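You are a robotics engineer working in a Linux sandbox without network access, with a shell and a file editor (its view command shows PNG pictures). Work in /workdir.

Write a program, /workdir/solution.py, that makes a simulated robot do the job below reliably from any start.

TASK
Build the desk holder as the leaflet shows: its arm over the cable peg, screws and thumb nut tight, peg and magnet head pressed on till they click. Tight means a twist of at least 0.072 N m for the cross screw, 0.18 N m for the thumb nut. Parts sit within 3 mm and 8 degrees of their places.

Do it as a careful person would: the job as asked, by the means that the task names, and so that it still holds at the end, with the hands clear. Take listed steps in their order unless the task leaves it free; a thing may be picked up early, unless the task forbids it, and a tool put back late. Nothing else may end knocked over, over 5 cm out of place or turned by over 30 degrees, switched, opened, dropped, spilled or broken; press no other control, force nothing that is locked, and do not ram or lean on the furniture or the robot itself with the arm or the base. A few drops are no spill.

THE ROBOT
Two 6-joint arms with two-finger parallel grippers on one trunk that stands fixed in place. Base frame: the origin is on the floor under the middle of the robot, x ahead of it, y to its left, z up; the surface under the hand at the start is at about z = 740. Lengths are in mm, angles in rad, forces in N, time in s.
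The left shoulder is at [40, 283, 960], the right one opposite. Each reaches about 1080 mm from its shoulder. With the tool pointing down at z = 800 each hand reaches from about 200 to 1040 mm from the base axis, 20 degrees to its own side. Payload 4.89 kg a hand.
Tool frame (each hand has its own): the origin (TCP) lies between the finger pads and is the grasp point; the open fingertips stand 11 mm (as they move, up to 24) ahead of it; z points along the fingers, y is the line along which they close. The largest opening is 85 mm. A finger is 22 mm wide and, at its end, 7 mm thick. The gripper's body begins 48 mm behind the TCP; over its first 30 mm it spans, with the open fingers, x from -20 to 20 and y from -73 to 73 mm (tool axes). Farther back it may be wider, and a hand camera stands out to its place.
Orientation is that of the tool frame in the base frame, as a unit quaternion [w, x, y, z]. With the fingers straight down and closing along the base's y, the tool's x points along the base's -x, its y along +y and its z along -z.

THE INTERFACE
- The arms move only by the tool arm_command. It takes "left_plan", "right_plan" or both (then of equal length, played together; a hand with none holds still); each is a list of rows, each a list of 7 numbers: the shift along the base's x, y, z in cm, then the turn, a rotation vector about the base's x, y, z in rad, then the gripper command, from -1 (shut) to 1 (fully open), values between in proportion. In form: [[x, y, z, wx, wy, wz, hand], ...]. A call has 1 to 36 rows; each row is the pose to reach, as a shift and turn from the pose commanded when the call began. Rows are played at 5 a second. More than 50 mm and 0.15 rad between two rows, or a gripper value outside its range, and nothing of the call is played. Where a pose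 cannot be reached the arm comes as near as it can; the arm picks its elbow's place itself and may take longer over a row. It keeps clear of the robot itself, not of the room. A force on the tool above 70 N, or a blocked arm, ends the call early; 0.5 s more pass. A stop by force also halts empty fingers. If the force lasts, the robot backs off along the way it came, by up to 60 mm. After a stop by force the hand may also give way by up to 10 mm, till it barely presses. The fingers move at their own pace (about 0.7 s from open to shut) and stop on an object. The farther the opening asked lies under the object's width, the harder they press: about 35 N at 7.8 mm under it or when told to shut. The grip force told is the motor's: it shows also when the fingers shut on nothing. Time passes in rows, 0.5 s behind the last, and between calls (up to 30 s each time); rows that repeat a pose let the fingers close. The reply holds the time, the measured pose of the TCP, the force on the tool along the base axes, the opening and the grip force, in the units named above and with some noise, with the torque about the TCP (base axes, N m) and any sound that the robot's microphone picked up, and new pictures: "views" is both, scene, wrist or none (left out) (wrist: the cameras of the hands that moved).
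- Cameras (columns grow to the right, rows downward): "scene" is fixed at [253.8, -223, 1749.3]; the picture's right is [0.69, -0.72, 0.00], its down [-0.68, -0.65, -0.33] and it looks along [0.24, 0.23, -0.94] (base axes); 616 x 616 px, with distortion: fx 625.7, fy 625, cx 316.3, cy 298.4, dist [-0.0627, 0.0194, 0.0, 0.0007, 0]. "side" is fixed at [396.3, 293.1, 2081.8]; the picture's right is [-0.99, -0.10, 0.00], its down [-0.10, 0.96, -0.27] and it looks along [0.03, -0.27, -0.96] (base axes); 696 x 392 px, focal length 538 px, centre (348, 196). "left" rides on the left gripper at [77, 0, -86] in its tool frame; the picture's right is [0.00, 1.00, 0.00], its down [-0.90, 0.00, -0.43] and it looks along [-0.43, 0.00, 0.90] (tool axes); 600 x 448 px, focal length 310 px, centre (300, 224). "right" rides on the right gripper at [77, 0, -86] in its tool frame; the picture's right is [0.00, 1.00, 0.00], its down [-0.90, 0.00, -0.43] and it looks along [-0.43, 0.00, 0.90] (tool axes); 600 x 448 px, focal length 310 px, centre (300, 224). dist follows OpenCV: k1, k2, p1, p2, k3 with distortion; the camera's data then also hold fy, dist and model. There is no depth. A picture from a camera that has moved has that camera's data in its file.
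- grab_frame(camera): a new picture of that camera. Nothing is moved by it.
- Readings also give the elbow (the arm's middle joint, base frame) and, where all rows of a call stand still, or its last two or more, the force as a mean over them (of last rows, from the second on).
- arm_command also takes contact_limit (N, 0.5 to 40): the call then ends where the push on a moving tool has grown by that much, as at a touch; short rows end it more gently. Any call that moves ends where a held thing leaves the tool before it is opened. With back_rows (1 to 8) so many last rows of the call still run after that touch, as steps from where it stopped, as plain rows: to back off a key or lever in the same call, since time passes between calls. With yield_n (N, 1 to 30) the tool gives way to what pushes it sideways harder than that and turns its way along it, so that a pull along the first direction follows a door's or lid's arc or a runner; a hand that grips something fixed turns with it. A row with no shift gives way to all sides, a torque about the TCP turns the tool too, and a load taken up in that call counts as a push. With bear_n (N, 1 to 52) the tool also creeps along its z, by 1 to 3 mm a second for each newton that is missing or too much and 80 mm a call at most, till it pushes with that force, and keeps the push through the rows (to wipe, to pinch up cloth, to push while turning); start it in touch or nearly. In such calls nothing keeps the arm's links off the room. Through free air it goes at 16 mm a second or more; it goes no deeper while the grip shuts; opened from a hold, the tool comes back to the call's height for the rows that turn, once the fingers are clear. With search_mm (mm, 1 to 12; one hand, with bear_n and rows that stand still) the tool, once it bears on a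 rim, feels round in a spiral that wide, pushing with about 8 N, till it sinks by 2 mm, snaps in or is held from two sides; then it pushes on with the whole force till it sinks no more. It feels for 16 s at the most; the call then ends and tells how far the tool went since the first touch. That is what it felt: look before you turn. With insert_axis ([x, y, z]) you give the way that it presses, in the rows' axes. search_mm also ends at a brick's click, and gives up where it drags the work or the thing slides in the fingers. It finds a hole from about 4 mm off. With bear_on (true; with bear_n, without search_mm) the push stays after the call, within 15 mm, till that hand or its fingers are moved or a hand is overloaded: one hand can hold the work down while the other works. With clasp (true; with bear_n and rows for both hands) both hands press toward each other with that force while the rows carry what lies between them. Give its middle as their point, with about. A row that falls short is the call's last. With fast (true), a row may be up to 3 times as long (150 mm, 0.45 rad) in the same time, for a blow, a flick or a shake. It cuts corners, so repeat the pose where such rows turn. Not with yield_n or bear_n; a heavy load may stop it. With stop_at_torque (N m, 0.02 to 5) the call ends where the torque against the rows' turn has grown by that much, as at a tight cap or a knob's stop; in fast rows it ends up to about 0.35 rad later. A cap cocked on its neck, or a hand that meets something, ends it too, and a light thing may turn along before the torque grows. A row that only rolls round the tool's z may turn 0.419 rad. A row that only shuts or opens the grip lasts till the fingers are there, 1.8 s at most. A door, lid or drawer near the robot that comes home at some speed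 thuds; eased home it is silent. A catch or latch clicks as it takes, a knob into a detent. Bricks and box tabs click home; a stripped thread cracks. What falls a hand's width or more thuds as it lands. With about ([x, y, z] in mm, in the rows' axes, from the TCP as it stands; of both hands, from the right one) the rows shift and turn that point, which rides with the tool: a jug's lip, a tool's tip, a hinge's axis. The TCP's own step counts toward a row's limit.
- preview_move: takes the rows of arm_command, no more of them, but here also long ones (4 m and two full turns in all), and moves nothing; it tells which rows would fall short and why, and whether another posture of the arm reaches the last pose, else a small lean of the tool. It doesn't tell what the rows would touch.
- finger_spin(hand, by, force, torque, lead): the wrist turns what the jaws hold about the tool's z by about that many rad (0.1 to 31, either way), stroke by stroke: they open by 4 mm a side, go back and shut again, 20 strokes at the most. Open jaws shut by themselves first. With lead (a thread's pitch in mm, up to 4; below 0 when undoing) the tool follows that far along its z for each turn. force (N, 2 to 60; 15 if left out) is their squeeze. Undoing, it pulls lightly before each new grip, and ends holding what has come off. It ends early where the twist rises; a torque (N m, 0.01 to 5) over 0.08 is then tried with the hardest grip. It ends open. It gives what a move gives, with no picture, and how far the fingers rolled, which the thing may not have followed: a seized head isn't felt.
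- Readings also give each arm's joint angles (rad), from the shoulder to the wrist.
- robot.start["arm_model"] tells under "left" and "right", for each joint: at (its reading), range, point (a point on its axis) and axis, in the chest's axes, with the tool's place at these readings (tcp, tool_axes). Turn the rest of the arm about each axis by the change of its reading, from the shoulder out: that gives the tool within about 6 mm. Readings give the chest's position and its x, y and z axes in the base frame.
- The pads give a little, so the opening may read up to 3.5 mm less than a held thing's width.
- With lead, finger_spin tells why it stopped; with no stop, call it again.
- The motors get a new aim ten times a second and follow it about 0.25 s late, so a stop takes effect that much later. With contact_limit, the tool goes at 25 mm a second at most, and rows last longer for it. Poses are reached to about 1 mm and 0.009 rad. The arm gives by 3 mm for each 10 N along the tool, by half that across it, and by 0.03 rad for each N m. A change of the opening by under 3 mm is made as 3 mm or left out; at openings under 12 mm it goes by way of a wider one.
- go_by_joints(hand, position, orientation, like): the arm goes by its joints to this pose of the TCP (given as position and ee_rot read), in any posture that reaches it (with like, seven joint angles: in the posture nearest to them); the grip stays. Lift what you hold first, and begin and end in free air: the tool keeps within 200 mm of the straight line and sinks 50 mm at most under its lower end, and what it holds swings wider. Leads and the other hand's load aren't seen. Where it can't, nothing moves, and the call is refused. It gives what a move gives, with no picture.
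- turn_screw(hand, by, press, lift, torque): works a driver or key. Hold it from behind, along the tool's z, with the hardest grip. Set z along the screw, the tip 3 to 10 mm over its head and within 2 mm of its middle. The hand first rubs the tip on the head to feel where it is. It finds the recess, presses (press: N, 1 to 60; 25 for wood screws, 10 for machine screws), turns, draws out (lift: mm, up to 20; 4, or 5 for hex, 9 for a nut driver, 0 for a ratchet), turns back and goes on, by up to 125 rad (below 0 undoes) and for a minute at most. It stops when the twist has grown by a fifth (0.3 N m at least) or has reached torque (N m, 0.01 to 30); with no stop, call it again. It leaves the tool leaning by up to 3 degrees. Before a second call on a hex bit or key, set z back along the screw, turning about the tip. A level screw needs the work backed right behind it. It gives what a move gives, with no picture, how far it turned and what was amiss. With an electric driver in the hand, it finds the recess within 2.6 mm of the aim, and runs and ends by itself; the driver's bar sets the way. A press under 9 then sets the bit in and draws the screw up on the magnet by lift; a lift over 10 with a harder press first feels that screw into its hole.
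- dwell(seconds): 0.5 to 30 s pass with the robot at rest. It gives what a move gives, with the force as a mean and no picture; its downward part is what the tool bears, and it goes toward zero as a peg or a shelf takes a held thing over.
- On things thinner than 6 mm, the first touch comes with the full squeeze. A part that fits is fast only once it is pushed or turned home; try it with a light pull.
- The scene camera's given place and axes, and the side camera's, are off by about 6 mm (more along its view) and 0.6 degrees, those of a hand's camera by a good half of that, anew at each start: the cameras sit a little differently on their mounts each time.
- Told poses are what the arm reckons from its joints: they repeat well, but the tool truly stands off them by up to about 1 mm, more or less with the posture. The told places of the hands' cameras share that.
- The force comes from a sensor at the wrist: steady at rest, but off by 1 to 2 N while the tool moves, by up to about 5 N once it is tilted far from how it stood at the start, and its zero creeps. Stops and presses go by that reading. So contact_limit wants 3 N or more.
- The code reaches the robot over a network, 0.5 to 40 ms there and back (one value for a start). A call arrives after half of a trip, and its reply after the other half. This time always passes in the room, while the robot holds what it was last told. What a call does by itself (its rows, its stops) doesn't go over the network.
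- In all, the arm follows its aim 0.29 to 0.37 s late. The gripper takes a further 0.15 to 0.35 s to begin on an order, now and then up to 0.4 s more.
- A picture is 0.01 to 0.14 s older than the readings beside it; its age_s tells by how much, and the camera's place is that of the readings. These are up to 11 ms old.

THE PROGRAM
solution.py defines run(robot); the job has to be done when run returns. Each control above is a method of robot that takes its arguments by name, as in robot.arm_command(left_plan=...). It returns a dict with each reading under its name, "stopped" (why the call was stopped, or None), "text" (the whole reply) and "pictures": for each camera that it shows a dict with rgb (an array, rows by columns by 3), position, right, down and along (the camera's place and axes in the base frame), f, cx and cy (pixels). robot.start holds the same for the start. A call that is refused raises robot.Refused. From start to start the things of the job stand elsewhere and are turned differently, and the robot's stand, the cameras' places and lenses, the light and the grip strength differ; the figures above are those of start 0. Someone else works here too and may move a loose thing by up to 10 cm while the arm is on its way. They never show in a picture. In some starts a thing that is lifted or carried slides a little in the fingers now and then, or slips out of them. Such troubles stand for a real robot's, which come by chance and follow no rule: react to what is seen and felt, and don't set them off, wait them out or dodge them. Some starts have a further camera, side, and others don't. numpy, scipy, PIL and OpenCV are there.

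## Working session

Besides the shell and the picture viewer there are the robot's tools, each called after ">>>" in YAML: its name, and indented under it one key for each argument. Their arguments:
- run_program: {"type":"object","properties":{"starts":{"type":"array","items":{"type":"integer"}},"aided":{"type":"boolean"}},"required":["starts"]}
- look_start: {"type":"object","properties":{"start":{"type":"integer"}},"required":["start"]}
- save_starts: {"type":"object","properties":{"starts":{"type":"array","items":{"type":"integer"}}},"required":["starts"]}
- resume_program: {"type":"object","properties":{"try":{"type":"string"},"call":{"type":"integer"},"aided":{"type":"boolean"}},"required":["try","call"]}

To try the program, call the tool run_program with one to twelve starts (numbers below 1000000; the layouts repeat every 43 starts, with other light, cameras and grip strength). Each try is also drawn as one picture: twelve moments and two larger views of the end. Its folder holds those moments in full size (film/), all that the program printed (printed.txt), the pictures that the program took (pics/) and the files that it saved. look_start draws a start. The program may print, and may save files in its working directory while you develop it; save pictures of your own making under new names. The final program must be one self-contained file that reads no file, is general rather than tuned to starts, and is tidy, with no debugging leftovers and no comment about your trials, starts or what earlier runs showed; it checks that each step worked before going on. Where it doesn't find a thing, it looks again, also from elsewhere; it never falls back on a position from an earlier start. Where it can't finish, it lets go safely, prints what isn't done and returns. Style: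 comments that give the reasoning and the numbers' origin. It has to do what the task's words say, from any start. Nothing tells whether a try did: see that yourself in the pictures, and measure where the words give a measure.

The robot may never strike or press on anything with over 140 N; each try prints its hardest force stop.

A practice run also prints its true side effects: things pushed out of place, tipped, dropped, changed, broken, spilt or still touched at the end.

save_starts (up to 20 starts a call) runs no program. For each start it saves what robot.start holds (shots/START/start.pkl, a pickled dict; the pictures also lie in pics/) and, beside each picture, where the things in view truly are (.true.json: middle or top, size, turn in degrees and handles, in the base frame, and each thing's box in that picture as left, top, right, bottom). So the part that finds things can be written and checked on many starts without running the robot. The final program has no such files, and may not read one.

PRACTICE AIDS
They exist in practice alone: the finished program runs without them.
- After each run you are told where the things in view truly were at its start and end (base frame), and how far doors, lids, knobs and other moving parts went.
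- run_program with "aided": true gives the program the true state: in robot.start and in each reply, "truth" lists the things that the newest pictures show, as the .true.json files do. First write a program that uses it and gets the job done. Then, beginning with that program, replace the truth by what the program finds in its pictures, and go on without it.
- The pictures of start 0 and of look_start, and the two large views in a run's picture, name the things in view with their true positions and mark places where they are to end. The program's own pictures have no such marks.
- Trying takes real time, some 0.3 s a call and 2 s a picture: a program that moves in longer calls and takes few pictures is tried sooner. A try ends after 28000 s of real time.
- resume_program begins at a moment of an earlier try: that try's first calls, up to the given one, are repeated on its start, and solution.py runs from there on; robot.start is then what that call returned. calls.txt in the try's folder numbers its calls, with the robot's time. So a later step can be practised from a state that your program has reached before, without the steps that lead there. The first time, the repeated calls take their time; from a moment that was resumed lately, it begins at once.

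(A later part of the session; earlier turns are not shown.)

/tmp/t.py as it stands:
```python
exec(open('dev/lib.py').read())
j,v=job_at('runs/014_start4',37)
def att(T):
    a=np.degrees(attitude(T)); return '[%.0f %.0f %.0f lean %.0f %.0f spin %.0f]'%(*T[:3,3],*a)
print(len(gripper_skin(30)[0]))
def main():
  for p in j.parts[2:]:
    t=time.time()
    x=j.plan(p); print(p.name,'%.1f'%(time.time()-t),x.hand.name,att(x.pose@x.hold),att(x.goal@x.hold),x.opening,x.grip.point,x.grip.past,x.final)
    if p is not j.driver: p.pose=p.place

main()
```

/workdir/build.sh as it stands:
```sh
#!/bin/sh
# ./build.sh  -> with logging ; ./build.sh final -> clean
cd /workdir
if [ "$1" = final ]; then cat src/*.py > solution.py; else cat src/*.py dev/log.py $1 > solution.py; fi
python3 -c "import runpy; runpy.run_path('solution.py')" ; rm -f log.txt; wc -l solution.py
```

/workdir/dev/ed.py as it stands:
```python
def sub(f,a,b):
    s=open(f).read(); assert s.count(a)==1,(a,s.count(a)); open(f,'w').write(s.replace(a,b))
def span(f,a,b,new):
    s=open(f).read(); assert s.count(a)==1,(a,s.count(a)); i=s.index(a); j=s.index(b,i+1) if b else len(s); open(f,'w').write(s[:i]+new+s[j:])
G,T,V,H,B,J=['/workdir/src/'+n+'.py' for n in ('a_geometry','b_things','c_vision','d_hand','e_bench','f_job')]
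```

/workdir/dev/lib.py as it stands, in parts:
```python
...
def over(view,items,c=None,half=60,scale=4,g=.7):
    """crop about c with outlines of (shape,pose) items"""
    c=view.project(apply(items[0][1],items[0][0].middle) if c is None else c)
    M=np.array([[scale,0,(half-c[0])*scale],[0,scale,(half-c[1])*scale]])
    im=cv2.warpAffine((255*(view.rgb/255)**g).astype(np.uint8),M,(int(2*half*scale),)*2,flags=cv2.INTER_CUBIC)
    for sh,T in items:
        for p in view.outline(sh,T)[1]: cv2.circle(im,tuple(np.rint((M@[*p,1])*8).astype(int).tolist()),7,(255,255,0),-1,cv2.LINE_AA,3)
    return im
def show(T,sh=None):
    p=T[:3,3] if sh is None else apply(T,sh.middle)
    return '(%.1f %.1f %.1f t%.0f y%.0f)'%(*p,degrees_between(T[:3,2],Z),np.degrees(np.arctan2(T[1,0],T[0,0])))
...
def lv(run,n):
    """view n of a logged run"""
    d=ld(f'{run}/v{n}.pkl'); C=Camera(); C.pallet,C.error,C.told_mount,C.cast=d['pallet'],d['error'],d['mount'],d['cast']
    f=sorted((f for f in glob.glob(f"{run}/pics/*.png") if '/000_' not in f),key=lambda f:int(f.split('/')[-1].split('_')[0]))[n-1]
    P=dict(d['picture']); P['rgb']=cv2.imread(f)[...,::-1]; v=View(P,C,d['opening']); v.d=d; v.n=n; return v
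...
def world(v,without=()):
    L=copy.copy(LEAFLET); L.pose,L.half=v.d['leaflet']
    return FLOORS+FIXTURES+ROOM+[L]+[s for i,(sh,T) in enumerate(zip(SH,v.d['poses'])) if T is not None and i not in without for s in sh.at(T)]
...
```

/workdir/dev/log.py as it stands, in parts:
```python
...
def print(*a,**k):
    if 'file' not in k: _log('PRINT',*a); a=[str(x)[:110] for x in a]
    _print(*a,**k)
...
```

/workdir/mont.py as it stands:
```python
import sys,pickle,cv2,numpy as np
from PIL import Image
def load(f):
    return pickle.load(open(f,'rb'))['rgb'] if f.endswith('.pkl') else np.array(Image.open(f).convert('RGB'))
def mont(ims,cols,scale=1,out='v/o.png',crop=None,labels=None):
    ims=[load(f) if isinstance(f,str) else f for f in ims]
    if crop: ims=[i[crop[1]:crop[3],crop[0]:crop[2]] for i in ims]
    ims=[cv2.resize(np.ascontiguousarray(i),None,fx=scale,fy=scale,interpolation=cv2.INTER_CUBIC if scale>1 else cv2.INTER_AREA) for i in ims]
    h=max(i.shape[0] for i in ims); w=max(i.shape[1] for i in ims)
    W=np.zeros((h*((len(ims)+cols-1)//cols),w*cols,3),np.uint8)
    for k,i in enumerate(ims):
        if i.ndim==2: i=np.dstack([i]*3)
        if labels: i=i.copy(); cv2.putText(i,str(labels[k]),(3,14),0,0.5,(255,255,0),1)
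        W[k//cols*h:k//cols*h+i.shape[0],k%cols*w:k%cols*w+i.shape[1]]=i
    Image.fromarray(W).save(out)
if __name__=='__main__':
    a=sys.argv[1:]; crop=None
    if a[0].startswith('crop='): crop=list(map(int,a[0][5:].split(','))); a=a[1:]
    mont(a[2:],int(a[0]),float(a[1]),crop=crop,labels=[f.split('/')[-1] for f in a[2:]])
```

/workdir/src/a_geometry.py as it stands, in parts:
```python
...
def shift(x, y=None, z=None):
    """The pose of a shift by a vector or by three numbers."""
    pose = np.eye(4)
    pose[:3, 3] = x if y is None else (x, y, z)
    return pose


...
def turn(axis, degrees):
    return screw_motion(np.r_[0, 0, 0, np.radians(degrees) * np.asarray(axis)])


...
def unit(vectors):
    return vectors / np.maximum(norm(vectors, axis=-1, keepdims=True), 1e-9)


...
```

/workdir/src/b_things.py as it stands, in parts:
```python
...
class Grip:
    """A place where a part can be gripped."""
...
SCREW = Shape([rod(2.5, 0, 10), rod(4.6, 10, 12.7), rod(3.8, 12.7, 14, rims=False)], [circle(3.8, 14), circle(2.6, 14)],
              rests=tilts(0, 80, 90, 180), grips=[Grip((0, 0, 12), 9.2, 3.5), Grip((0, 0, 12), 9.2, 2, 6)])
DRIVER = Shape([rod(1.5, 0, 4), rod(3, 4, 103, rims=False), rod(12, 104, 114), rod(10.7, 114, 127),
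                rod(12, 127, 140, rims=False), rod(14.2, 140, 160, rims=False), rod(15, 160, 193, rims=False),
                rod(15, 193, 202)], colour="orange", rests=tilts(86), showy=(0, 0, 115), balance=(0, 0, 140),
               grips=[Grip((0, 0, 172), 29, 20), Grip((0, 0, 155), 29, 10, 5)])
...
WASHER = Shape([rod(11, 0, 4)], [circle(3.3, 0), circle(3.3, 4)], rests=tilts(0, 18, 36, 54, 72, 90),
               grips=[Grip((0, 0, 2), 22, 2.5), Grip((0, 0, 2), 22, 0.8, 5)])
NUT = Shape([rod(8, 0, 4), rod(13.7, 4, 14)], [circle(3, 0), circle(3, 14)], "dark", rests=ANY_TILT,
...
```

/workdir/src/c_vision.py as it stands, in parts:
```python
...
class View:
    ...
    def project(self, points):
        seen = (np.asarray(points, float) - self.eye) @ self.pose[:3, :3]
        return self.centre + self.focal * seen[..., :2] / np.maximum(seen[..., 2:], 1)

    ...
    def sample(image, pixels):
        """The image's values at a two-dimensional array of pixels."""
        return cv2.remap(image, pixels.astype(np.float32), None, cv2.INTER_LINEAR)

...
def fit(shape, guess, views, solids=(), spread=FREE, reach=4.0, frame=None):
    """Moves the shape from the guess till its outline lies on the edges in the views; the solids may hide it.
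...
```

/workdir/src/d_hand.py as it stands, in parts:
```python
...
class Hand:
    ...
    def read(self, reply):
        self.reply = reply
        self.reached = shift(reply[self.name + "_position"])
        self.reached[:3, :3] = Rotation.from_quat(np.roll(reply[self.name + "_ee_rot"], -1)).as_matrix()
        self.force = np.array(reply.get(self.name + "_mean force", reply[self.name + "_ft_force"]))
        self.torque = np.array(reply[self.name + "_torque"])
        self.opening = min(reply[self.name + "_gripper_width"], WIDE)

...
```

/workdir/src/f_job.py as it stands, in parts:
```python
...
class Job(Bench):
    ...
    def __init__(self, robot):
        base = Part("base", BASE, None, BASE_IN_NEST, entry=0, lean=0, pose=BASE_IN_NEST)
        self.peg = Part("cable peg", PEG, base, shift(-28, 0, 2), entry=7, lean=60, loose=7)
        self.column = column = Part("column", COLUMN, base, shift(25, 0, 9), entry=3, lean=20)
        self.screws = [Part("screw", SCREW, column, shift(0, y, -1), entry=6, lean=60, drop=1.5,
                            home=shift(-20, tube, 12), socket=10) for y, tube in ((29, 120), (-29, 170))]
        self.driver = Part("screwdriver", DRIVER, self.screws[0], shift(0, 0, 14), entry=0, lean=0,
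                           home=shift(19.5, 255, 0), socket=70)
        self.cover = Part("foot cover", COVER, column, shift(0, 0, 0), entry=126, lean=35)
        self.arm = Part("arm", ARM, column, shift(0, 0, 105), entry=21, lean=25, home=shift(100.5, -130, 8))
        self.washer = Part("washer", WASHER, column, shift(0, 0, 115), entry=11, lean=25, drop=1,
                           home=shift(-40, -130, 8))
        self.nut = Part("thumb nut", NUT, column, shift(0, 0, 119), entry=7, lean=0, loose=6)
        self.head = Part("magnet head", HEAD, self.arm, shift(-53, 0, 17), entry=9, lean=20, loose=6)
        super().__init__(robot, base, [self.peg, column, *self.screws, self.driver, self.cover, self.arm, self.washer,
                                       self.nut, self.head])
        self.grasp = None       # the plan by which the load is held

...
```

```bash
cd /workdir && python3 - <<'E'
exec(open('/workdir/dev/ed.py').read())
sub(J,'COVER, column, shift(0, 0, 0),','COVER, column, turn(Z, 90),')
sub(J,'lean=60, drop=1.5,','lean=60, drop=2.5,')
sub(J,'lean=25, drop=1,','lean=25, drop=1.5,')
sub(T,'Grip((0, 0, 12), 9.2, 3.5), Grip((0, 0, 12), 9.2, 2, 6)','Grip((0, 0, 12), 9.2, 3), Grip((0, 0, 12), 9.2, 1.5, 10)')
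sub(T,'Grip((0, 0, 2), 22, 2.5), Grip((0, 0, 2), 22, 0.8, 5)','Grip((0, 0, 2), 22, 2.2), Grip((0, 0, 2), 22, 1.2, 8)')
E
./build.sh; python3 /tmp/t.py | cut -c1-170
```

```text
1636 solution.py
2226
screw 4.4 right [-13 127 44 lean -18 18 spin 45] [67 38 42 lean -24 6 spin 75] 23.2 (0, 0, 12) 3 True
screw 3.9 right [-25 162 44 lean 22 -13 spin 60] [60 -37 42 lean 22 -13 spin 60] 23.2 (0, 0, 12) 3 True
screwdriver 0.7 right [20 255 176 lean 0 0 spin 60] [64 29 198 lean 0 0 spin 60] 43 (0, 0, 172) 20 True
foot cover 3.8 right [-126 -40 28 lean -6 24 spin 14] [64 33 37 lean -25 0 spin 90] 49 (24, 0, 9) 2.5 True
arm 0.1 right [100 -130 33 lean 0 0 spin 0] [64 0 139 lean 0 0 spin -0] 38 (0, 0, 5) 4 True
washer 0.7 right [-40 -130 32 lean 0 0 spin 60] [64 0 150 lean 0 0 spin 60] 36 (0, 0, 2) 2.2 True
thumb nut 0.7 right [-155 55 27 lean 0 0 spin 65] [64 0 155 lean 0 0 spin 60] 41 (0, 0, 9) 6 True
magnet head 0.8 right [-66 -299 26 lean -3 5 spin 30] [13 1 157 lean -3 5 spin 30] 69.5 (0, 0, 13) 7 True
```

>>> run_program:
  starts: [4,3,7,22,11,10]
  aided: true

```text
start 4: the program ran to its end; ended at 309 s after 217 calls; force stops 7, the hardest at 91 N; side effects: none; picture: runs/015_start4/film.png
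truly, at the start (base frame, mm): flanged column middle [668.0, 64.0, 815.0], turned 93.0 degrees; foot cover middle [377.0, -78.0, 759.0], turned -76.0 degrees; holder arm middle [610.0, -160.0, 773.0], turned -90.0 degrees; nylon washer middle [495.0, -160.0, 762.0], turned -90.0 degrees; cross screw middle [515.0, 140.0, 771.0], turned -90.0 degrees; cross screw middle [515.0, 90.0, 771.0], turned -90.0 degrees; thumb nut middle [380.0, 25.0, 759.0], turned 64.0 degrees; magnet head middle [467.0, -330.0, 761.0], turned 12.0 degrees; cable peg middle [631.0, -279.0, 764.0], turned -133.0 degrees; cross screwdriver middle [553.0, 228.0, 854.0], turned 81.0 degrees; green-sealed box middle [648.0, 435.0, 807.0], turned -90.0 degrees; red-sealed box middle [706.0, 433.0, 807.0], turned -90.0 degrees; blue-sealed box middle [764.0, 435.0, 807.0], turned -90.0 degrees; orange-sealed box middle [822.0, 433.0, 807.0], turned -90.0 degrees; weighted base middle [575.0, -30.0, 758.0], turned -90.0 degrees; ribbed foam stand middle [735.0, 435.0, 757.0], turned -90.0 degrees
truly, at the end (base frame, mm): flanged column middle [600.0, -30.0, 824.0], turned 90.0 degrees; foot cover middle [377.0, -78.0, 759.0], turned -76.0 degrees; holder arm middle [609.0, -160.0, 773.0], turned -90.0 degrees; nylon washer middle [495.0, -160.0, 762.0], turned -90.0 degrees; cross screw middle [600.0, -59.0, 767.0], turned -91.0 degrees; cross screw middle [600.0, -1.0, 767.0], turned -15.0 degrees; thumb nut middle [380.0, 25.0, 759.0], turned 64.0 degrees; magnet head middle [467.0, -330.0, 761.0], turned 12.0 degrees; cable peg middle [547.0, -30.0, 766.0], turned -128.0 degrees; export carton back bottom flap middle [646.0, 685.0, 751.0], turned to 0.0 degrees (shut 90.0, open 0.0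); green-sealed box middle [648.0, 435.0, 807.0], turned -90.0 degrees; export carton right bottom flap middle [650.0, 655.0, 744.0], turned to -0.0 degrees (shut 90.0, open 0.0)
truly, parts that move: export carton back bottom flap turns from 90 (shut) to 0 (open) degrees: 0 at the start, 0 to 0 on the way, 0 at the end; export carton right bottom flap turns from 90 (shut) to 0 (open) degrees: -0 at the start, -0 to -0 on the way, -0 at the end
Starting over with pressing in the cable peg: the cable peg is no longer where it was
Starting over with tightening the screws: stopped in row 10 (right hand): the force on the tool passed its lim
Starting over with tightening the screws: stopped in row 4 (right hand): the force on the tool passed its limi
Starting over with tightening the screws: stopped in row 4 (right hand): the force on the tool passed its limi
Starting over with tightening the screws: stopped in row 4 (right hand): the force on the tool passed its limi
Starting over with tightening the screws: stopped in row 4 (right hand): the force on the tool passed its limi
Starting over with tightening the screws: stopped in row 4 (right hand): the force on the tool passed its limi
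Starting over with tightening the screws: stopped in row 4 (right hand): the force on the tool passed its limi
Stopped at tightening the screws: it failed each time.  Not done: tightening the screws, sliding the foot cove

start 3: the program ran to its end; ended at 297 s after 207 calls; force stops 0; side effects: none; picture: runs/015_start3/film.png
truly, at the start (base frame, mm): flanged column middle [409.0, 219.0, 815.0], turned 19.0 degrees; foot cover middle [640.0, 164.0, 759.0], turned 151.0 degrees; holder arm middle [610.0, -160.0, 773.0], turned -90.0 degrees; nylon washer middle [495.0, -160.0, 762.0], turned -90.0 degrees; cross screw middle [515.0, 140.0, 771.0], turned -90.0 degrees; cross screw middle [515.0, 90.0, 771.0], turned -90.0 degrees; thumb nut middle [435.0, 25.0, 759.0], turned 113.0 degrees; magnet head middle [574.0, -333.0, 761.0], turned -146.0 degrees; cable peg middle [624.0, -207.0, 764.0], turned -64.0 degrees; cross screwdriver middle [553.0, 228.0, 854.0], turned 81.0 degrees; green-sealed box middle [648.0, 435.0, 807.0], turned -90.0 degrees; weighted base middle [575.0, -30.0, 758.0], turned -90.0 degrees; red-sealed box middle [706.0, 433.0, 807.0], turned -90.0 degrees; desk holder pallet middle [535.0, -30.0, 781.0], turned -90.0 degrees; blue-sealed box middle [764.0, 435.0, 807.0], turned -90.0 degrees; desk holder leaflet middle [838.0, 21.0, 873.0], turned -89.0 degrees
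truly, at the end (base frame, mm): flanged column middle [600.0, -29.0, 824.0], turned -90.0 degrees; foot cover middle [640.0, 164.0, 759.0], turned 151.0 degrees; holder arm middle [610.0, -160.0, 773.0], turned -90.0 degrees; nylon washer middle [495.0, -160.0, 762.0], turned -90.0 degrees; cross screw middle [600.0, -59.0, 767.0], turned -93.0 degrees; cross screw middle [600.0, -1.0, 767.0], turned 15.0 degrees; thumb nut middle [435.0, 25.0, 759.0], turned 113.0 degrees; magnet head middle [574.0, -333.0, 761.0], turned -146.0 degrees; cable peg middle [547.0, -30.0, 766.0], turned -68.0 degrees; green-sealed box middle [648.0, 435.0, 807.0], turned -90.0 degrees
truly, parts that move: export carton back bottom flap turns from 90 (shut) to 0 (open) degrees: 0 at the start, 0 to 0 on the way, 0 at the end; export carton right bottom flap turns from 90 (shut) to 0 (open) degrees: -0 at the start, -0 to -0 on the way, -0 at the end
Stopped at tightening the screws: the screwdriver was not found.  Not done: tightening the screws, sliding the

start 7: the program ran to its end; ended at 313 s after 212 calls; force stops 0; side effects: none; picture: runs/015_start7/film.png
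truly, at the start (base frame, mm): flanged column middle [744.0, -202.0, 815.0], turned 81.0 degrees; foot cover middle [458.0, -202.0, 759.0], turned -166.0 degrees; holder arm middle [660.0, -160.0, 773.0], turned -90.0 degrees; nylon washer middle [545.0, -160.0, 762.0], turned -90.0 degrees; cross screw middle [565.0, 140.0, 771.0], turned -90.0 degrees; cross screw middle [565.0, 90.0, 771.0], turned -90.0 degrees; thumb nut middle [446.0, -74.0, 759.0], turned -177.0 degrees; magnet head middle [631.0, -350.0, 756.0], turned -110.0 degrees; cable peg middle [508.0, -325.0, 764.0], turned -75.0 degrees; cross screwdriver middle [603.0, 229.0, 854.0], turned 81.0 degrees; weighted base middle [625.0, -30.0, 758.0], turned -90.0 degrees; desk holder pallet middle [585.0, -30.0, 781.0], turned -90.0 degrees; desk holder leaflet middle [908.0, 46.0, 873.0], turned -85.0 degrees; green-sealed box middle [698.0, 435.0, 807.0], turned -90.0 degrees; red-sealed box middle [756.0, 433.0, 807.0], turned -90.0 degrees; blue-sealed box middle [814.0, 435.0, 807.0], turned -90.0 degrees
truly, at the end (base frame, mm): flanged column middle [650.0, -30.0, 824.0], turned 90.0 degrees; foot cover middle [458.0, -202.0, 759.0], turned -166.0 degrees; holder arm middle [660.0, -160.0, 773.0], turned -90.0 degrees; nylon washer middle [545.0, -160.0, 762.0], turned -90.0 degrees; cross screw middle [650.0, -59.0, 767.0], turned -77.0 degrees; cross screw middle [650.0, -1.0, 767.0], turned -93.0 degrees; thumb nut middle [446.0, -74.0, 759.0], turned -177.0 degrees; magnet head middle [631.0, -350.0, 755.0], turned -110.0 degrees; cable peg middle [597.0, -29.0, 766.0], turned -74.0 degrees; export carton back bottom flap middle [696.0, 685.0, 751.0], turned to 0.0 degrees (shut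 90.0, open 0.0); green-sealed box middle [698.0, 435.0, 807.0], turned -90.0 degrees
truly, parts that move: export carton back bottom flap turns from 90 (shut) to 0 (open) degrees: 0 at the start, 0 to 0 on the way, 0 at the end; export carton right bottom flap turns from 90 (shut) to 0 (open) degrees: -0 at the start, -0 to -0 on the way, -0 at the end
Stopped at tightening the screws: the screwdriver was not found.  Not done: tightening the screws, sliding the

start 22: the program ran to its end; ended at 126 s after 84 calls; force stops 0; side effects: none; picture: runs/015_start22/film.png
truly, at the start (base frame, mm): flanged column middle [414.0, 334.0, 815.0], turned 83.0 degrees; foot cover middle [337.0, 328.0, 759.0], turned -131.0 degrees; holder arm middle [560.0, -10.0, 773.0], turned -90.0 degrees; nylon washer middle [445.0, -10.0, 762.0], turned -90.0 degrees; cross screw middle [465.0, 290.0, 771.0], turned -90.0 degrees; cross screw middle [465.0, 240.0, 771.0], turned -90.0 degrees; thumb nut middle [430.0, 107.0, 759.0], turned -12.0 degrees; magnet head middle [610.0, -128.0, 761.0], turned 132.0 degrees; cable peg middle [691.0, -56.0, 752.0], turned -40.0 degrees; cross screwdriver middle [503.0, 379.0, 854.0], turned 81.0 degrees; green-sealed box middle [598.0, 585.0, 807.0], turned -90.0 degrees; red-sealed box middle [656.0, 583.0, 807.0], turned -90.0 degrees; blue-sealed box middle [714.0, 585.0, 807.0], turned -90.0 degrees; ribbed foam stand middle [685.0, 585.0, 757.0], turned -90.0 degrees; orange-sealed box middle [772.0, 583.0, 807.0], turned -90.0 degrees; weighted base middle [525.0, 120.0, 758.0], turned -90.0 degrees
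truly, at the end (base frame, mm): flanged column middle [414.0, 334.0, 815.0], turned 83.0 degrees; foot cover middle [337.0, 328.0, 759.0], turned -131.0 degrees; holder arm middle [560.0, -10.0, 773.0], turned -90.0 degrees; nylon washer middle [445.0, -10.0, 762.0], turned -90.0 degrees; cross screw middle [465.0, 240.0, 771.0], turned -90.0 degrees; thumb nut middle [430.0, 107.0, 759.0], turned -12.0 degrees; magnet head middle [610.0, -128.0, 761.0], turned 132.0 degrees; cable peg middle [691.0, -56.0, 752.0], turned -40.0 degrees; green-sealed box middle [598.0, 585.0, 807.0], turned -90.0 degrees; cross screwdriver middle [503.0, 379.0, 854.0], turned 81.0 degrees; red-sealed box middle [656.0, 583.0, 807.0], turned -90.0 degrees; blue-sealed box middle [714.0, 585.0, 807.0], turned -90.0 degrees; ribbed foam stand middle [685.0, 585.0, 757.0], turned -90.0 degrees; export carton back bottom flap middle [596.0, 835.0, 751.0], turned to 0.0 degrees (shut 90.0, open 0.0)
truly, parts that move: export carton right bottom flap turns from 90 (shut) to 0 (open) degrees: -0 at the start, -0 to -0 on the way, -0 at the end; export carton back bottom flap turns from 90 (shut) to 0 (open) degrees: 0 at the start, 0 to 0 on the way, 0 at the end
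Starting over with pressing in the cable peg: there is no room to grip the cable peg
Starting over with pressing in the cable peg: there is no room to grip the cable peg
Starting over with pressing in the cable peg: there is no room to grip the cable peg
Starting over with pressing in the cable peg: there is no room to grip the cable peg
Starting over with pressing in the cable peg: there is no room to grip the cable peg
Starting over with pressing in the cable peg: there is no room to grip the cable peg
Starting over with pressing in the cable peg: there is no room to grip the cable peg
Stopped at pressing in the cable peg: it failed each time.  Not done: pressing in the cable peg, setting the c

start 11: the program ran to its end; ended at 158 s after 113 calls; force stops 0; side effects: none; picture: runs/015_start11/film.png
truly, at the start (base frame, mm): flanged column middle [605.0, 246.0, 815.0], turned -45.0 degrees; foot cover middle [326.0, 305.0, 759.0], turned -91.0 degrees; holder arm middle [560.0, -60.0, 773.0], turned -90.0 degrees; nylon washer middle [445.0, -60.0, 762.0], turned -90.0 degrees; cross screw middle [465.0, 190.0, 771.0], turned -90.0 degrees; thumb nut middle [620.0, 95.0, 759.0], turned -21.0 degrees; magnet head middle [376.0, -222.0, 761.0], turned 28.0 degrees; cable peg middle [449.0, -18.0, 764.0], turned -156.0 degrees; red-sealed box middle [656.0, 533.0, 807.0], turned -90.0 degrees; green-sealed box middle [598.0, 535.0, 807.0], turned -90.0 degrees; blue-sealed box middle [714.0, 535.0, 807.0], turned -90.0 degrees; cross screwdriver middle [503.0, 328.0, 854.0], turned 81.0 degrees; orange-sealed box middle [772.0, 533.0, 807.0], turned -90.0 degrees; ribbed foam stand middle [685.0, 535.0, 757.0], turned -90.0 degrees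; desk holder leaflet middle [793.0, 179.0, 873.0], turned -94.0 degrees; weighted base middle [525.0, 70.0, 758.0], turned -90.0 degrees
truly, at the end (base frame, mm): flanged column middle [605.0, 246.0, 815.0], turned -45.0 degrees; foot cover middle [326.0, 305.0, 759.0], turned -90.0 degrees; holder arm middle [560.0, -60.0, 773.0], turned -90.0 degrees; nylon washer middle [445.0, -61.0, 762.0], turned -89.0 degrees; thumb nut middle [620.0, 95.0, 759.0], turned -21.0 degrees; magnet head middle [376.0, -222.0, 761.0], turned 28.0 degrees; cable peg middle [446.0, -36.0, 762.0], turned 172.0 degrees; green-sealed box middle [598.0, 535.0, 807.0], turned -90.0 degrees; red-sealed box middle [656.0, 533.0, 807.0], turned -90.0 degrees; cross screwdriver middle [503.0, 328.0, 854.0], turned 81.0 degrees; blue-sealed box middle [714.0, 535.0, 807.0], turned -90.0 degrees; ribbed foam stand middle [685.0, 535.0, 757.0], turned -90.0 degrees
truly, parts that move: export carton right bottom flap turns from 90 (shut) to 0 (open) degrees: -0 at the start, -0 to -0 on the way, -0 at the end; export carton back bottom flap turns from 90 (shut) to 0 (open) degrees: 0 at the start, 0 to 0 on the way, 0 at the end
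Starting over with pressing in the cable peg: stopped in row 5 (left hand): the held thing left the tool; the 
Starting over with pressing in the cable peg: there is no room to grip the cable peg
Starting over with pressing in the cable peg: there is no room to grip the cable peg
Starting over with pressing in the cable peg: there is no room to grip the cable peg
Starting over with pressing in the cable peg: there is no room to grip the cable peg
Starting over with pressing in the cable peg: there is no room to grip the cable peg
Starting over with pressing in the cable peg: there is no room to grip the cable peg
Stopped at pressing in the cable peg: it failed each time.  Not done: pressing in the cable peg, setting the c

start 10: the program ran to its end; ended at 329 s after 214 calls; force stops 0; side effects: none; picture: runs/015_start10/film.png
truly, at the start (base frame, mm): flanged column middle [588.0, 226.0, 815.0], turned 82.0 degrees; foot cover middle [286.0, 190.0, 759.0], turned 124.0 degrees; holder arm middle [510.0, -60.0, 773.0], turned -90.0 degrees; nylon washer middle [395.0, -60.0, 762.0], turned -90.0 degrees; thumb nut middle [460.0, -248.0, 753.0], turned 54.0 degrees; magnet head middle [365.0, -6.0, 761.0], turned 1.0 degrees; cable peg middle [287.0, -70.0, 764.0], turned -130.0 degrees; blue-sealed box middle [664.0, 535.0, 807.0], turned -90.0 degrees; red-sealed box middle [606.0, 533.0, 807.0], turned -90.0 degrees; cross screwdriver middle [453.0, 328.0, 854.0], turned 81.0 degrees; orange-sealed box middle [722.0, 533.0, 807.0], turned -90.0 degrees; desk holder leaflet middle [740.0, 208.0, 873.0], turned -91.0 degrees; green-sealed box middle [548.0, 535.0, 807.0], turned -90.0 degrees; ribbed foam stand middle [635.0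, 535.0, 757.0], turned -90.0 degrees; weighted base middle [475.0, 70.0, 758.0], turned -90.0 degrees; desk holder pallet middle [435.0, 70.0, 781.0], turned -90.0 degrees
truly, at the end (base frame, mm): flanged column middle [500.0, 71.0, 824.0], turned 91.0 degrees; foot cover middle [286.0, 190.0, 759.0], turned 124.0 degrees; holder arm middle [510.0, -60.0, 773.0], turned -90.0 degrees; nylon washer middle [395.0, -60.0, 762.0], turned -90.0 degrees; cross screw middle [500.0, 41.0, 767.0], turned -147.0 degrees; thumb nut middle [460.0, -248.0, 753.0], turned 54.0 degrees; magnet head middle [365.0, -6.0, 761.0], turned 1.0 degrees; cable peg middle [447.0, 70.0, 766.0], turned -124.0 degrees; green-sealed box middle [548.0, 535.0, 807.0], turned -90.0 degrees; red-sealed box middle [606.0, 533.0, 807.0], turned -90.0 degrees; blue-sealed box middle [664.0, 535.0, 807.0], turned -90.0 degrees; cross screwdriver middle [453.0, 328.0, 854.0], turned 81.0 degrees; export carton right bottom flap middle [550.0, 755.0, 744.0], turned to -0.0 degrees (shut 90.0, open 0.0); export carton back bottom flap middle [546.0, 785.0, 751.0], turned to 0.0 degrees (shut 90.0, open 0.0); ribbed foam stand middle [635.0, 535.0, 757.0], turned -90.0 degrees; orange-sealed box middle [722.0, 533.0, 807.0], turned -90.0 degrees
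truly, parts that move: export carton right bottom flap turns from 90 (shut) to 0 (open) degrees: -0 at the start, -0 to -0 on the way, -0 at the end; export carton back bottom flap turns from 90 (shut) to 0 (open) degrees: 0 at the start, 0 to 0 on the way, 0 at the end; export carton right wall turns from 90 (shut) to 0 (open) degrees: 2 at the start, 2 to 2 on the way, 2 at the end
Stopped at tightening the screws: the screwdriver was not found.  Not done: tightening the screws, sliding the
```

```bash
cd /workdir; sed -n '/cable peg #/,$p' runs/015_start4/log.txt | grep -v -E "home_in|lower" | cut -c1-190 | head -64; for s in 3 7 10; do grep -A3 "tightening the screws #" runs/015_start$s/log.txt | cut -c1-200; done
```

```text
   29 ===== pressing in the cable peg #28 cpu 12
   46 inspect [cable peg] -> fit(96.4 -248.6 0.0 t0.0 y-0.0) s0.61 m268 v11
   46 plan [cable peg] -> plan right pick[96 -249 33 lean 0 0 spin -30] put[12 0 35 lean 0 0 spin -30] open34 grip(0, 0, 15)/7 final=1 v11
   52 !! pick Retry the cable peg is no longer where it was v12 
   52 PRINT Starting over with pressing in the cable peg: the cable peg is no longer where it was
   60 inspect [cable peg] -> None v14
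   71 candidates [cable peg [v15 v16 v17 v18]] -> [fit(153.5 -174.2 8.9 t88.4 y-92.8) s0.50 m142 fit(153.5 -174.3 8.9 t88.4 y-93.0) s0.50 m141 fit(153.0 -173.9 9.4 t89.8 y-85.0) s0.49 m129 f
   71 survey [0] -> None (298.8 -38.0 118.2 t27.0 y0.0)
   83 inspect [cable peg] -> fit(153.0 -173.6 10.2 t90.7 y91.7) s0.59 m236 v20
   83 plan [cable peg] -> plan right pick[159 -207 24 lean 45 15 spin 87] put[8 14 35 lean -43 -12 spin 105] open34 grip(0, 0, 18.5)/4 final=1 v20
  101 pick [cable peg] -> None v21 (152.8 -173.4 10.2 t90.7 y0.9) w19.5
  106 check_hold v22 d [-0.21  0.05  0.01] [-0.01 -0.01 -0.  ] fit(11.9 1.0 22.4 t0.3 y104.9) s0.59 m168
  106 track [base [v22]] -> None [fit(40.0 0.5 0.0 t0.0 y0.4) s0.44 m107]
  111    #75 arm_comma {'contact_limit': 4} p [543.3, -16.2, 792.6] F [-0.7, -1.2, -0.9] T 0.12 w 19.5 ['touch']
  113    #76 arm_comma {'bear_n': 4, 'insert_axis': [0, 0, -1]} p [543.3, -16.0, 792.4] F [-2.0, -2.0, 4.4] T 0.08 w 19.5 []
  118    #77 arm_comma {'bear_n': 10, 'search_mm': 4, 'insert_axis': [0, 0, -1]} p [542.5, -16.2, 792.2] F [-0.6, -0.8, -0.4] T 0.09 w 19.5 ['went: [-0.7, -0.3, -0.4]', 'stopped in row 8 (ri
  119    #78 arm_comma {'bear_n': 10, 'insert_axis': [0, 0, -1]} p [542.7, -16.0, 791.1] F [-2.7, -2.6, 8.1] T 0.12 w 19.5 []
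  132 track [base [v23 v24]] -> None [fit(40.1 0.2 0.0 t0.0 y0.1) s0.72 m827]
  132 measure [cable peg] -> 4.48 fit(11.7 0.1 6.5 t1.7 y0.1) s0.61 m306
  140    #90 arm_comma {'contact_limit': 4} p [547.1, -29.6, 806.3] F [0.1, -0.1, 1.5] T 0.02 w 0.0 ['touch']
  142    #91 arm_comma {'bear_n': 25} p [547.5, -29.8, 801.4] F [-5.4, -4.2, 25.5] T 0.02 w 0.0 ['heard: snap']
  143    #92 arm_comma {'bear_n': 25} p [547.4, -29.8, 801.4] F [-3.4, -5.1, 23.5] T 0.01 w 0.0 []
  153 track [base [v25 v26]] -> None [fit(39.9 0.3 0.0 t0.0 y-0.1) s0.69 m793]
  153 measure [cable peg] -> 0.47 fit(11.6 -0.5 2.5 t1.6 y-0.1) s0.60 m291
  153 ===== setting the column in its pocket #100 cpu 30
  158 inspect [column] -> fit(133.2 94.1 0.0 t0.0 y3.2) s0.76 m884 v28
  158 plan [column] -> plan right pick[133 94 101 lean 0 0 spin 3] put[65 0 110 lean 0 0 spin -0] open32 grip(0, 0, 92)/16 final=1 v28
  173 pick [column] -> None v29 (133.3 93.9 0.0 t0.0 y3.2) w18.0
  175 check_hold v30 d [-0.08  0.44  0.01] [-0.31  0.13  0.04] fit(64.6 -0.2 25.4 t0.3 y-0.0) s0.64 m379
  175 track [base [v30]] -> None [fit(40.1 -0.2 0.0 t0.0 y0.3) s0.75 m360]
  191 track [base [v31 v32]] -> None [fit(39.9 0.1 0.0 t0.0 y0.1) s0.73 m767]
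  191 measure [column] -> -0.37 fit(64.7 0.4 8.6 t0.1 y0.3) s0.73 m865
  191 ===== setting the first screw in #128 cpu 34
  196 inspect [screw] -> fit(-19.9 120.0 12.0 t0.0 y-0.0) s0.60 m94 v34
  196 plan [screw] -> plan right pick[-11 120 44 lean 0 25 spin -0] put[67 38 42 lean -24 6 spin 75] open23 grip(0, 0, 12)/3 final=1 v34
  209 pick [screw] -> None v35 (-19.9 120.0 12.0 t0.0 y-0.0) w8.4
  214 check_hold v36 d [0.17 0.05 0.01] [ 0.   -0.01 -0.  ] fit(65.1 29.1 28.1 t0.5 y75.5) s0.38 m22
  214 track [column [v36]] -> None [fit(39.7 0.1 0.0 t0.0 y0.2) s0.70 m256 fit(64.7 0.3 9.0 t0.0 y0.3) s0.67 m495]
  231 track [column [v37 v38]] -> None [fit(40.1 0.2 0.0 t0.0 y0.3) s0.69 m767 fit(65.4 0.5 9.0 t0.0 y0.2) s0.63 m943]
  231 measure [screw] -> 0.48 fit(65.2 29.5 8.5 t0.1 y0.2) s0.52 m83
  231 ===== setting the second screw in #156 cpu 39
  237 inspect [screw] -> fit(-19.9 170.0 12.0 t0.0 y0.0) s0.53 m75 v40
  237 plan [screw] -> plan right pick[-25 162 44 lean 22 -12 spin 60] put[61 -37 42 lean 22 -12 spin 60] open23 grip(0, 0, 12)/3 final=1 v40
  250 pick [screw] -> None v41 (-19.9 170.1 12.0 t0.0 y60.0) w8.7
  255 check_hold v42 d [-0.39 -0.07 -0.03] [0.01 0.02 0.  ] fit(65.4 -28.3 28.2 t0.1 y60.2) s0.39 m23
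  255 track [column [v42]] -> None [fit(40.2 0.4 0.0 t0.0 y0.2) s0.61 m326 fit(65.3 0.5 9.0 t0.0 y0.0) s0.70 m214]
  270 track [column [v43 v44]] -> None [fit(40.0 0.3 0.0 t0.0 y0.1) s0.66 m624 fit(65.1 0.3 9.0 t0.0 y-0.1) s0.63 m927]
  270 measure [screw] -> 0.04 fit(65.1 -28.9 8.0 t0.2 y-0.1) s0.54 m91
  270 ===== tightening the screws #184 cpu 43
  277 inspect [screwdriver] -> None v46
  288 candidates [screwdriver [v47 v48 v49 v50]] -> [fit(-51.6 302.2 -0.4 t84.7 y3.9) s0.23 m-19] v50
  288 survey [0] -> None (298.8 -38.0 118.2 t27.0 y0.0)
  295    #204 arm_comma {'fast': True} p [543.0, 278.0, 959.0] F [-0.1, 0.7, 6.9] T -0.02 w 85.5 ['stops so far: 1, the hardest at 88 N', 'stopped in row 10 (right hand): the force on the to
  295 !! inspect Retry stopped in row 10 (right hand): the force on the tool passed its limit at 88 N (the readings are from after the stop); the commanded pose is now the measured one v50 
  295 PRINT Starting over with tightening the screws: stopped in row 10 (right hand): the force on the tool passed its limit at 88 N (the readings are from after the stop); the commanded pos
  296    #206 arm_comma {'fast': True} p [543.0, 276.1, 959.6] F [-0.5, 1.0, 8.3] T -0.03 w 85.2 ['stops so far: 2, the hardest at 89 N', 'stopped in row 4 (right hand): the force on the too
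  296 !! inspect Retry stopped in row 4 (right hand): the force on the tool passed its limit at 89 N (the readings are from after the stop); the commanded pose is now the measured one v50 
  296 PRINT Starting over with tightening the screws: stopped in row 4 (right hand): the force on the tool passed its limit at 89 N (the readings are from after the stop); the commanded pose
  298    #208 arm_comma {'fast': True} p [542.9, 276.4, 959.1] F [-0.7, 0.7, 6.8] T -0.01 w 85.2 ['stops so far: 3, the hardest at 91 N', 'stopped in row 4 (right hand): the force on the too
  298 !! inspect Retry stopped in row 4 (right hand): the force on the tool passed its limit at 91 N (the readings are from after the stop); the commanded pose is now the measured one v50 
  298 PRINT Starting over with tightening the screws: stopped in row 4 (right hand): the force on the tool passed its limit at 91 N (the readings are from after the stop); the commanded pose
  300    #210 arm_comma {'fast': True} p [544.1, 274.5, 959.9] F [-0.5, 0.2, 8.3] T 0.0 w 85.5 ['stops so far: 4, the hardest at 91 N', 'stopped in row 4 (right hand): the force on the tool 
  300 !! inspect Retry stopped in row 4 (right hand): the force on the tool passed its limit at 88 N (the readings are from after the stop); the commanded pose is now the measured one v50 
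  300 PRINT Starting over with tightening the screws: stopped in row 4 (right hand): the force on the tool passed its limit at 88 N (the readings are from after the stop); the commanded pose
  212 ===== tightening the screws #143 cpu 26
  218 inspect [screwdriver] -> None v35
  230 candidates [screwdriver [v36 v37 v38 v39]] -> [] v39
  230 survey [0] -> None (283.9 51.3 118.2 t27.0 y1.0)
  238 ===== tightening the screws #159 cpu 26
  245 inspect [screwdriver] -> None v39
  260 candidates [screwdriver [v40 v41 v42 v43]] -> [] v43
  260 survey [0] -> None (304.5 74.5 118.2 t27.0 y5.0)
  257 ===== tightening the screws #161 cpu 29
  265 inspect [screwdriver] -> None v39
  276 candidates [screwdriver [v40 v41 v42 v43]] -> [] v43
  276 survey [0] -> None (286.0 139.3 118.2 t27.0 y-0.5)
```

```bash
cd /workdir && cat > /tmp/t.py <<'E'
exec(open('dev/lib.py').read())
ims=[]
for r,n in (('runs/015_start4',46),('runs/015_start3',35),('runs/015_start7',39),('runs/015_start10',39)):
    vs=[lv(r,n-1),lv(r,n)]; home=shift(19.5,255,0)
    f=fit(DRIVER,home,vs,world(vs[0],[4]),(.2,.2,0,.03,.03,.05),frame=home); print(show(f.pose),f.pose[:3,2]*200,f.share,f.merit,f.length)
    if len(ims)<4: ims+=[over(v,[(DRIVER,f.pose)],c=np.array([19.5,255,150]),half=150,scale=1.8) for v in vs]
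mont(ims,2)
E
python3 /tmp/t.py
```

```text
(19.6 254.9 0.0 t0 y0) [ -0.43  -0.18 200.  ] 0.26669841454138477 26.54417691850341 1429.9077744125455
(19.6 255.0 0.0 t0 y0) [ -1.33  -0.69 199.99] 0.29323322518811634 65.04153067151657 1436.6080288802402
(19.7 255.0 0.0 t0 y0) [ -0.65  -0.6  200.  ] 0.2924751395857154 63.809736103060516 1433.4263595375983
(19.4 254.9 0.0 t1 y-0) [ -0.46  -1.85 199.99] 0.2191334143970777 -41.804289790225425 1425.3479312603627
```

View /workdir/v/o.png

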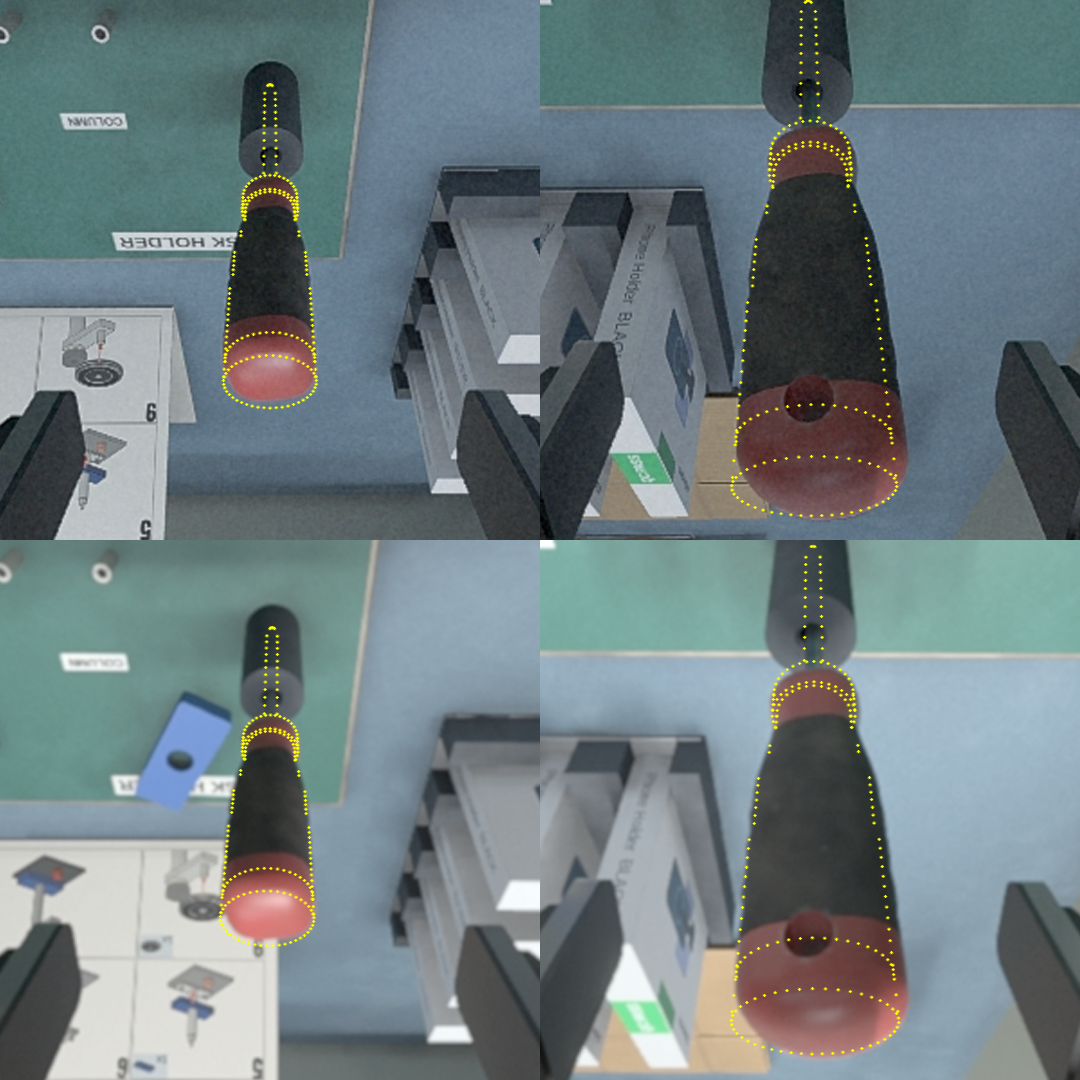

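```bash
cd /workdir && ls runs/0{04,05,06,07,08,09,10,11}_start11/*.pkl | grep -i -E "dr|screw" | sed 's/runs.//; s/_start11//; s/.pkl//' | tr '\n' ' '; ls runs/013_start4/*.pkl | sed 's/.*\///' | tr '\n' ' '
cat > /tmp/t.py <<'E'
exec(open('dev/lib.py').read())
ims=[]
for r,n in (('runs/015_start4',45),('runs/015_start4',46),('runs/015_start10',38),('runs/015_start10',39),('runs/015_start10',2),('runs/015_start10',42),('runs/015_start10',43),('runs/015_start7',2)):
    v=lv(r,n); c=np.array([19.5,255,0]); d=unit(np.cross(Z,c-v.eye))
    zz,ss=np.meshgrid(np.arange(230,60,-.25),np.arange(-20,20,.25),indexing='ij')
    im=v.sample(v.rgb,v.project(c+zz[...,None]*Z+ss[...,None]*d)); im=(255*(im/255)**.7).astype(np.uint8)
    for z in range(70,230,10): cv2.putText(im,str(z),(0,int((230-z)*4)+4),0,.33,(255,255,0))
    im[::8,[20,80,140]]=(255,255,0)
    print(n,v.eye-c); ims.append(im)
mont(ims,8)
E
python3 /tmp/t.py
```

```text
004/driver_grip 004/driver_own 004/driver_pre 004/driver_side0 004/driver_side1 005/driver_after 005/driver_held 005/driver_over 005/driver_pre 005/driver_up 005/screw0_done 005/screw0_held 005/screw0_in 005/screw0_over 005/screw0_pre 005/screw1_done 005/screw1_held 005/screw1_in 005/screw1_over 005/screw1_pre 006/driver_after0 006/driver_after1 010/drv_over cal_left_0.pkl cal_left_1.pkl cal_left_2.pkl cal_left_3.pkl cal_right_0.pkl cal_right_1.pkl cal_right_2.pkl cal_right_3.pkl carry_left_0.pkl carry_left_1.pkl carry_left_2.pkl carry_left_3.pkl carry_left_4.pkl carry_left_5.pkl carry_left_6.pkl carry_left_7.pkl carry_right_0.pkl carry_right_1.pkl carry_right_2.pkl carry_right_3.pkl carry_right_4.pkl carry_right_5.pkl carry_right_6.pkl carry_right_7.pkl over.pkl shelf0.pkl shelf1.pkl 45 [-153.23    0.35  303.47]
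46 [   0.47 -106.63  238.42]
38 [ -76.18 -129.44  305.82]
39 [  2.01 101.91 242.14]
2 [ -74.3  -177.02  349.42]
42 [ -33.94 -423.29  412.49]
43 [ -71.8  -443.39  431.86]
2 [ -74.98 -176.66  352.5 ]ls: cannot access 'runs/007_start11/*.pkl': No such file or directory
ls: cannot access 'runs/008_start11/*.pkl': No such file or directory
ls: cannot access 'runs/009_start11/*.pkl': No such file or directory
```

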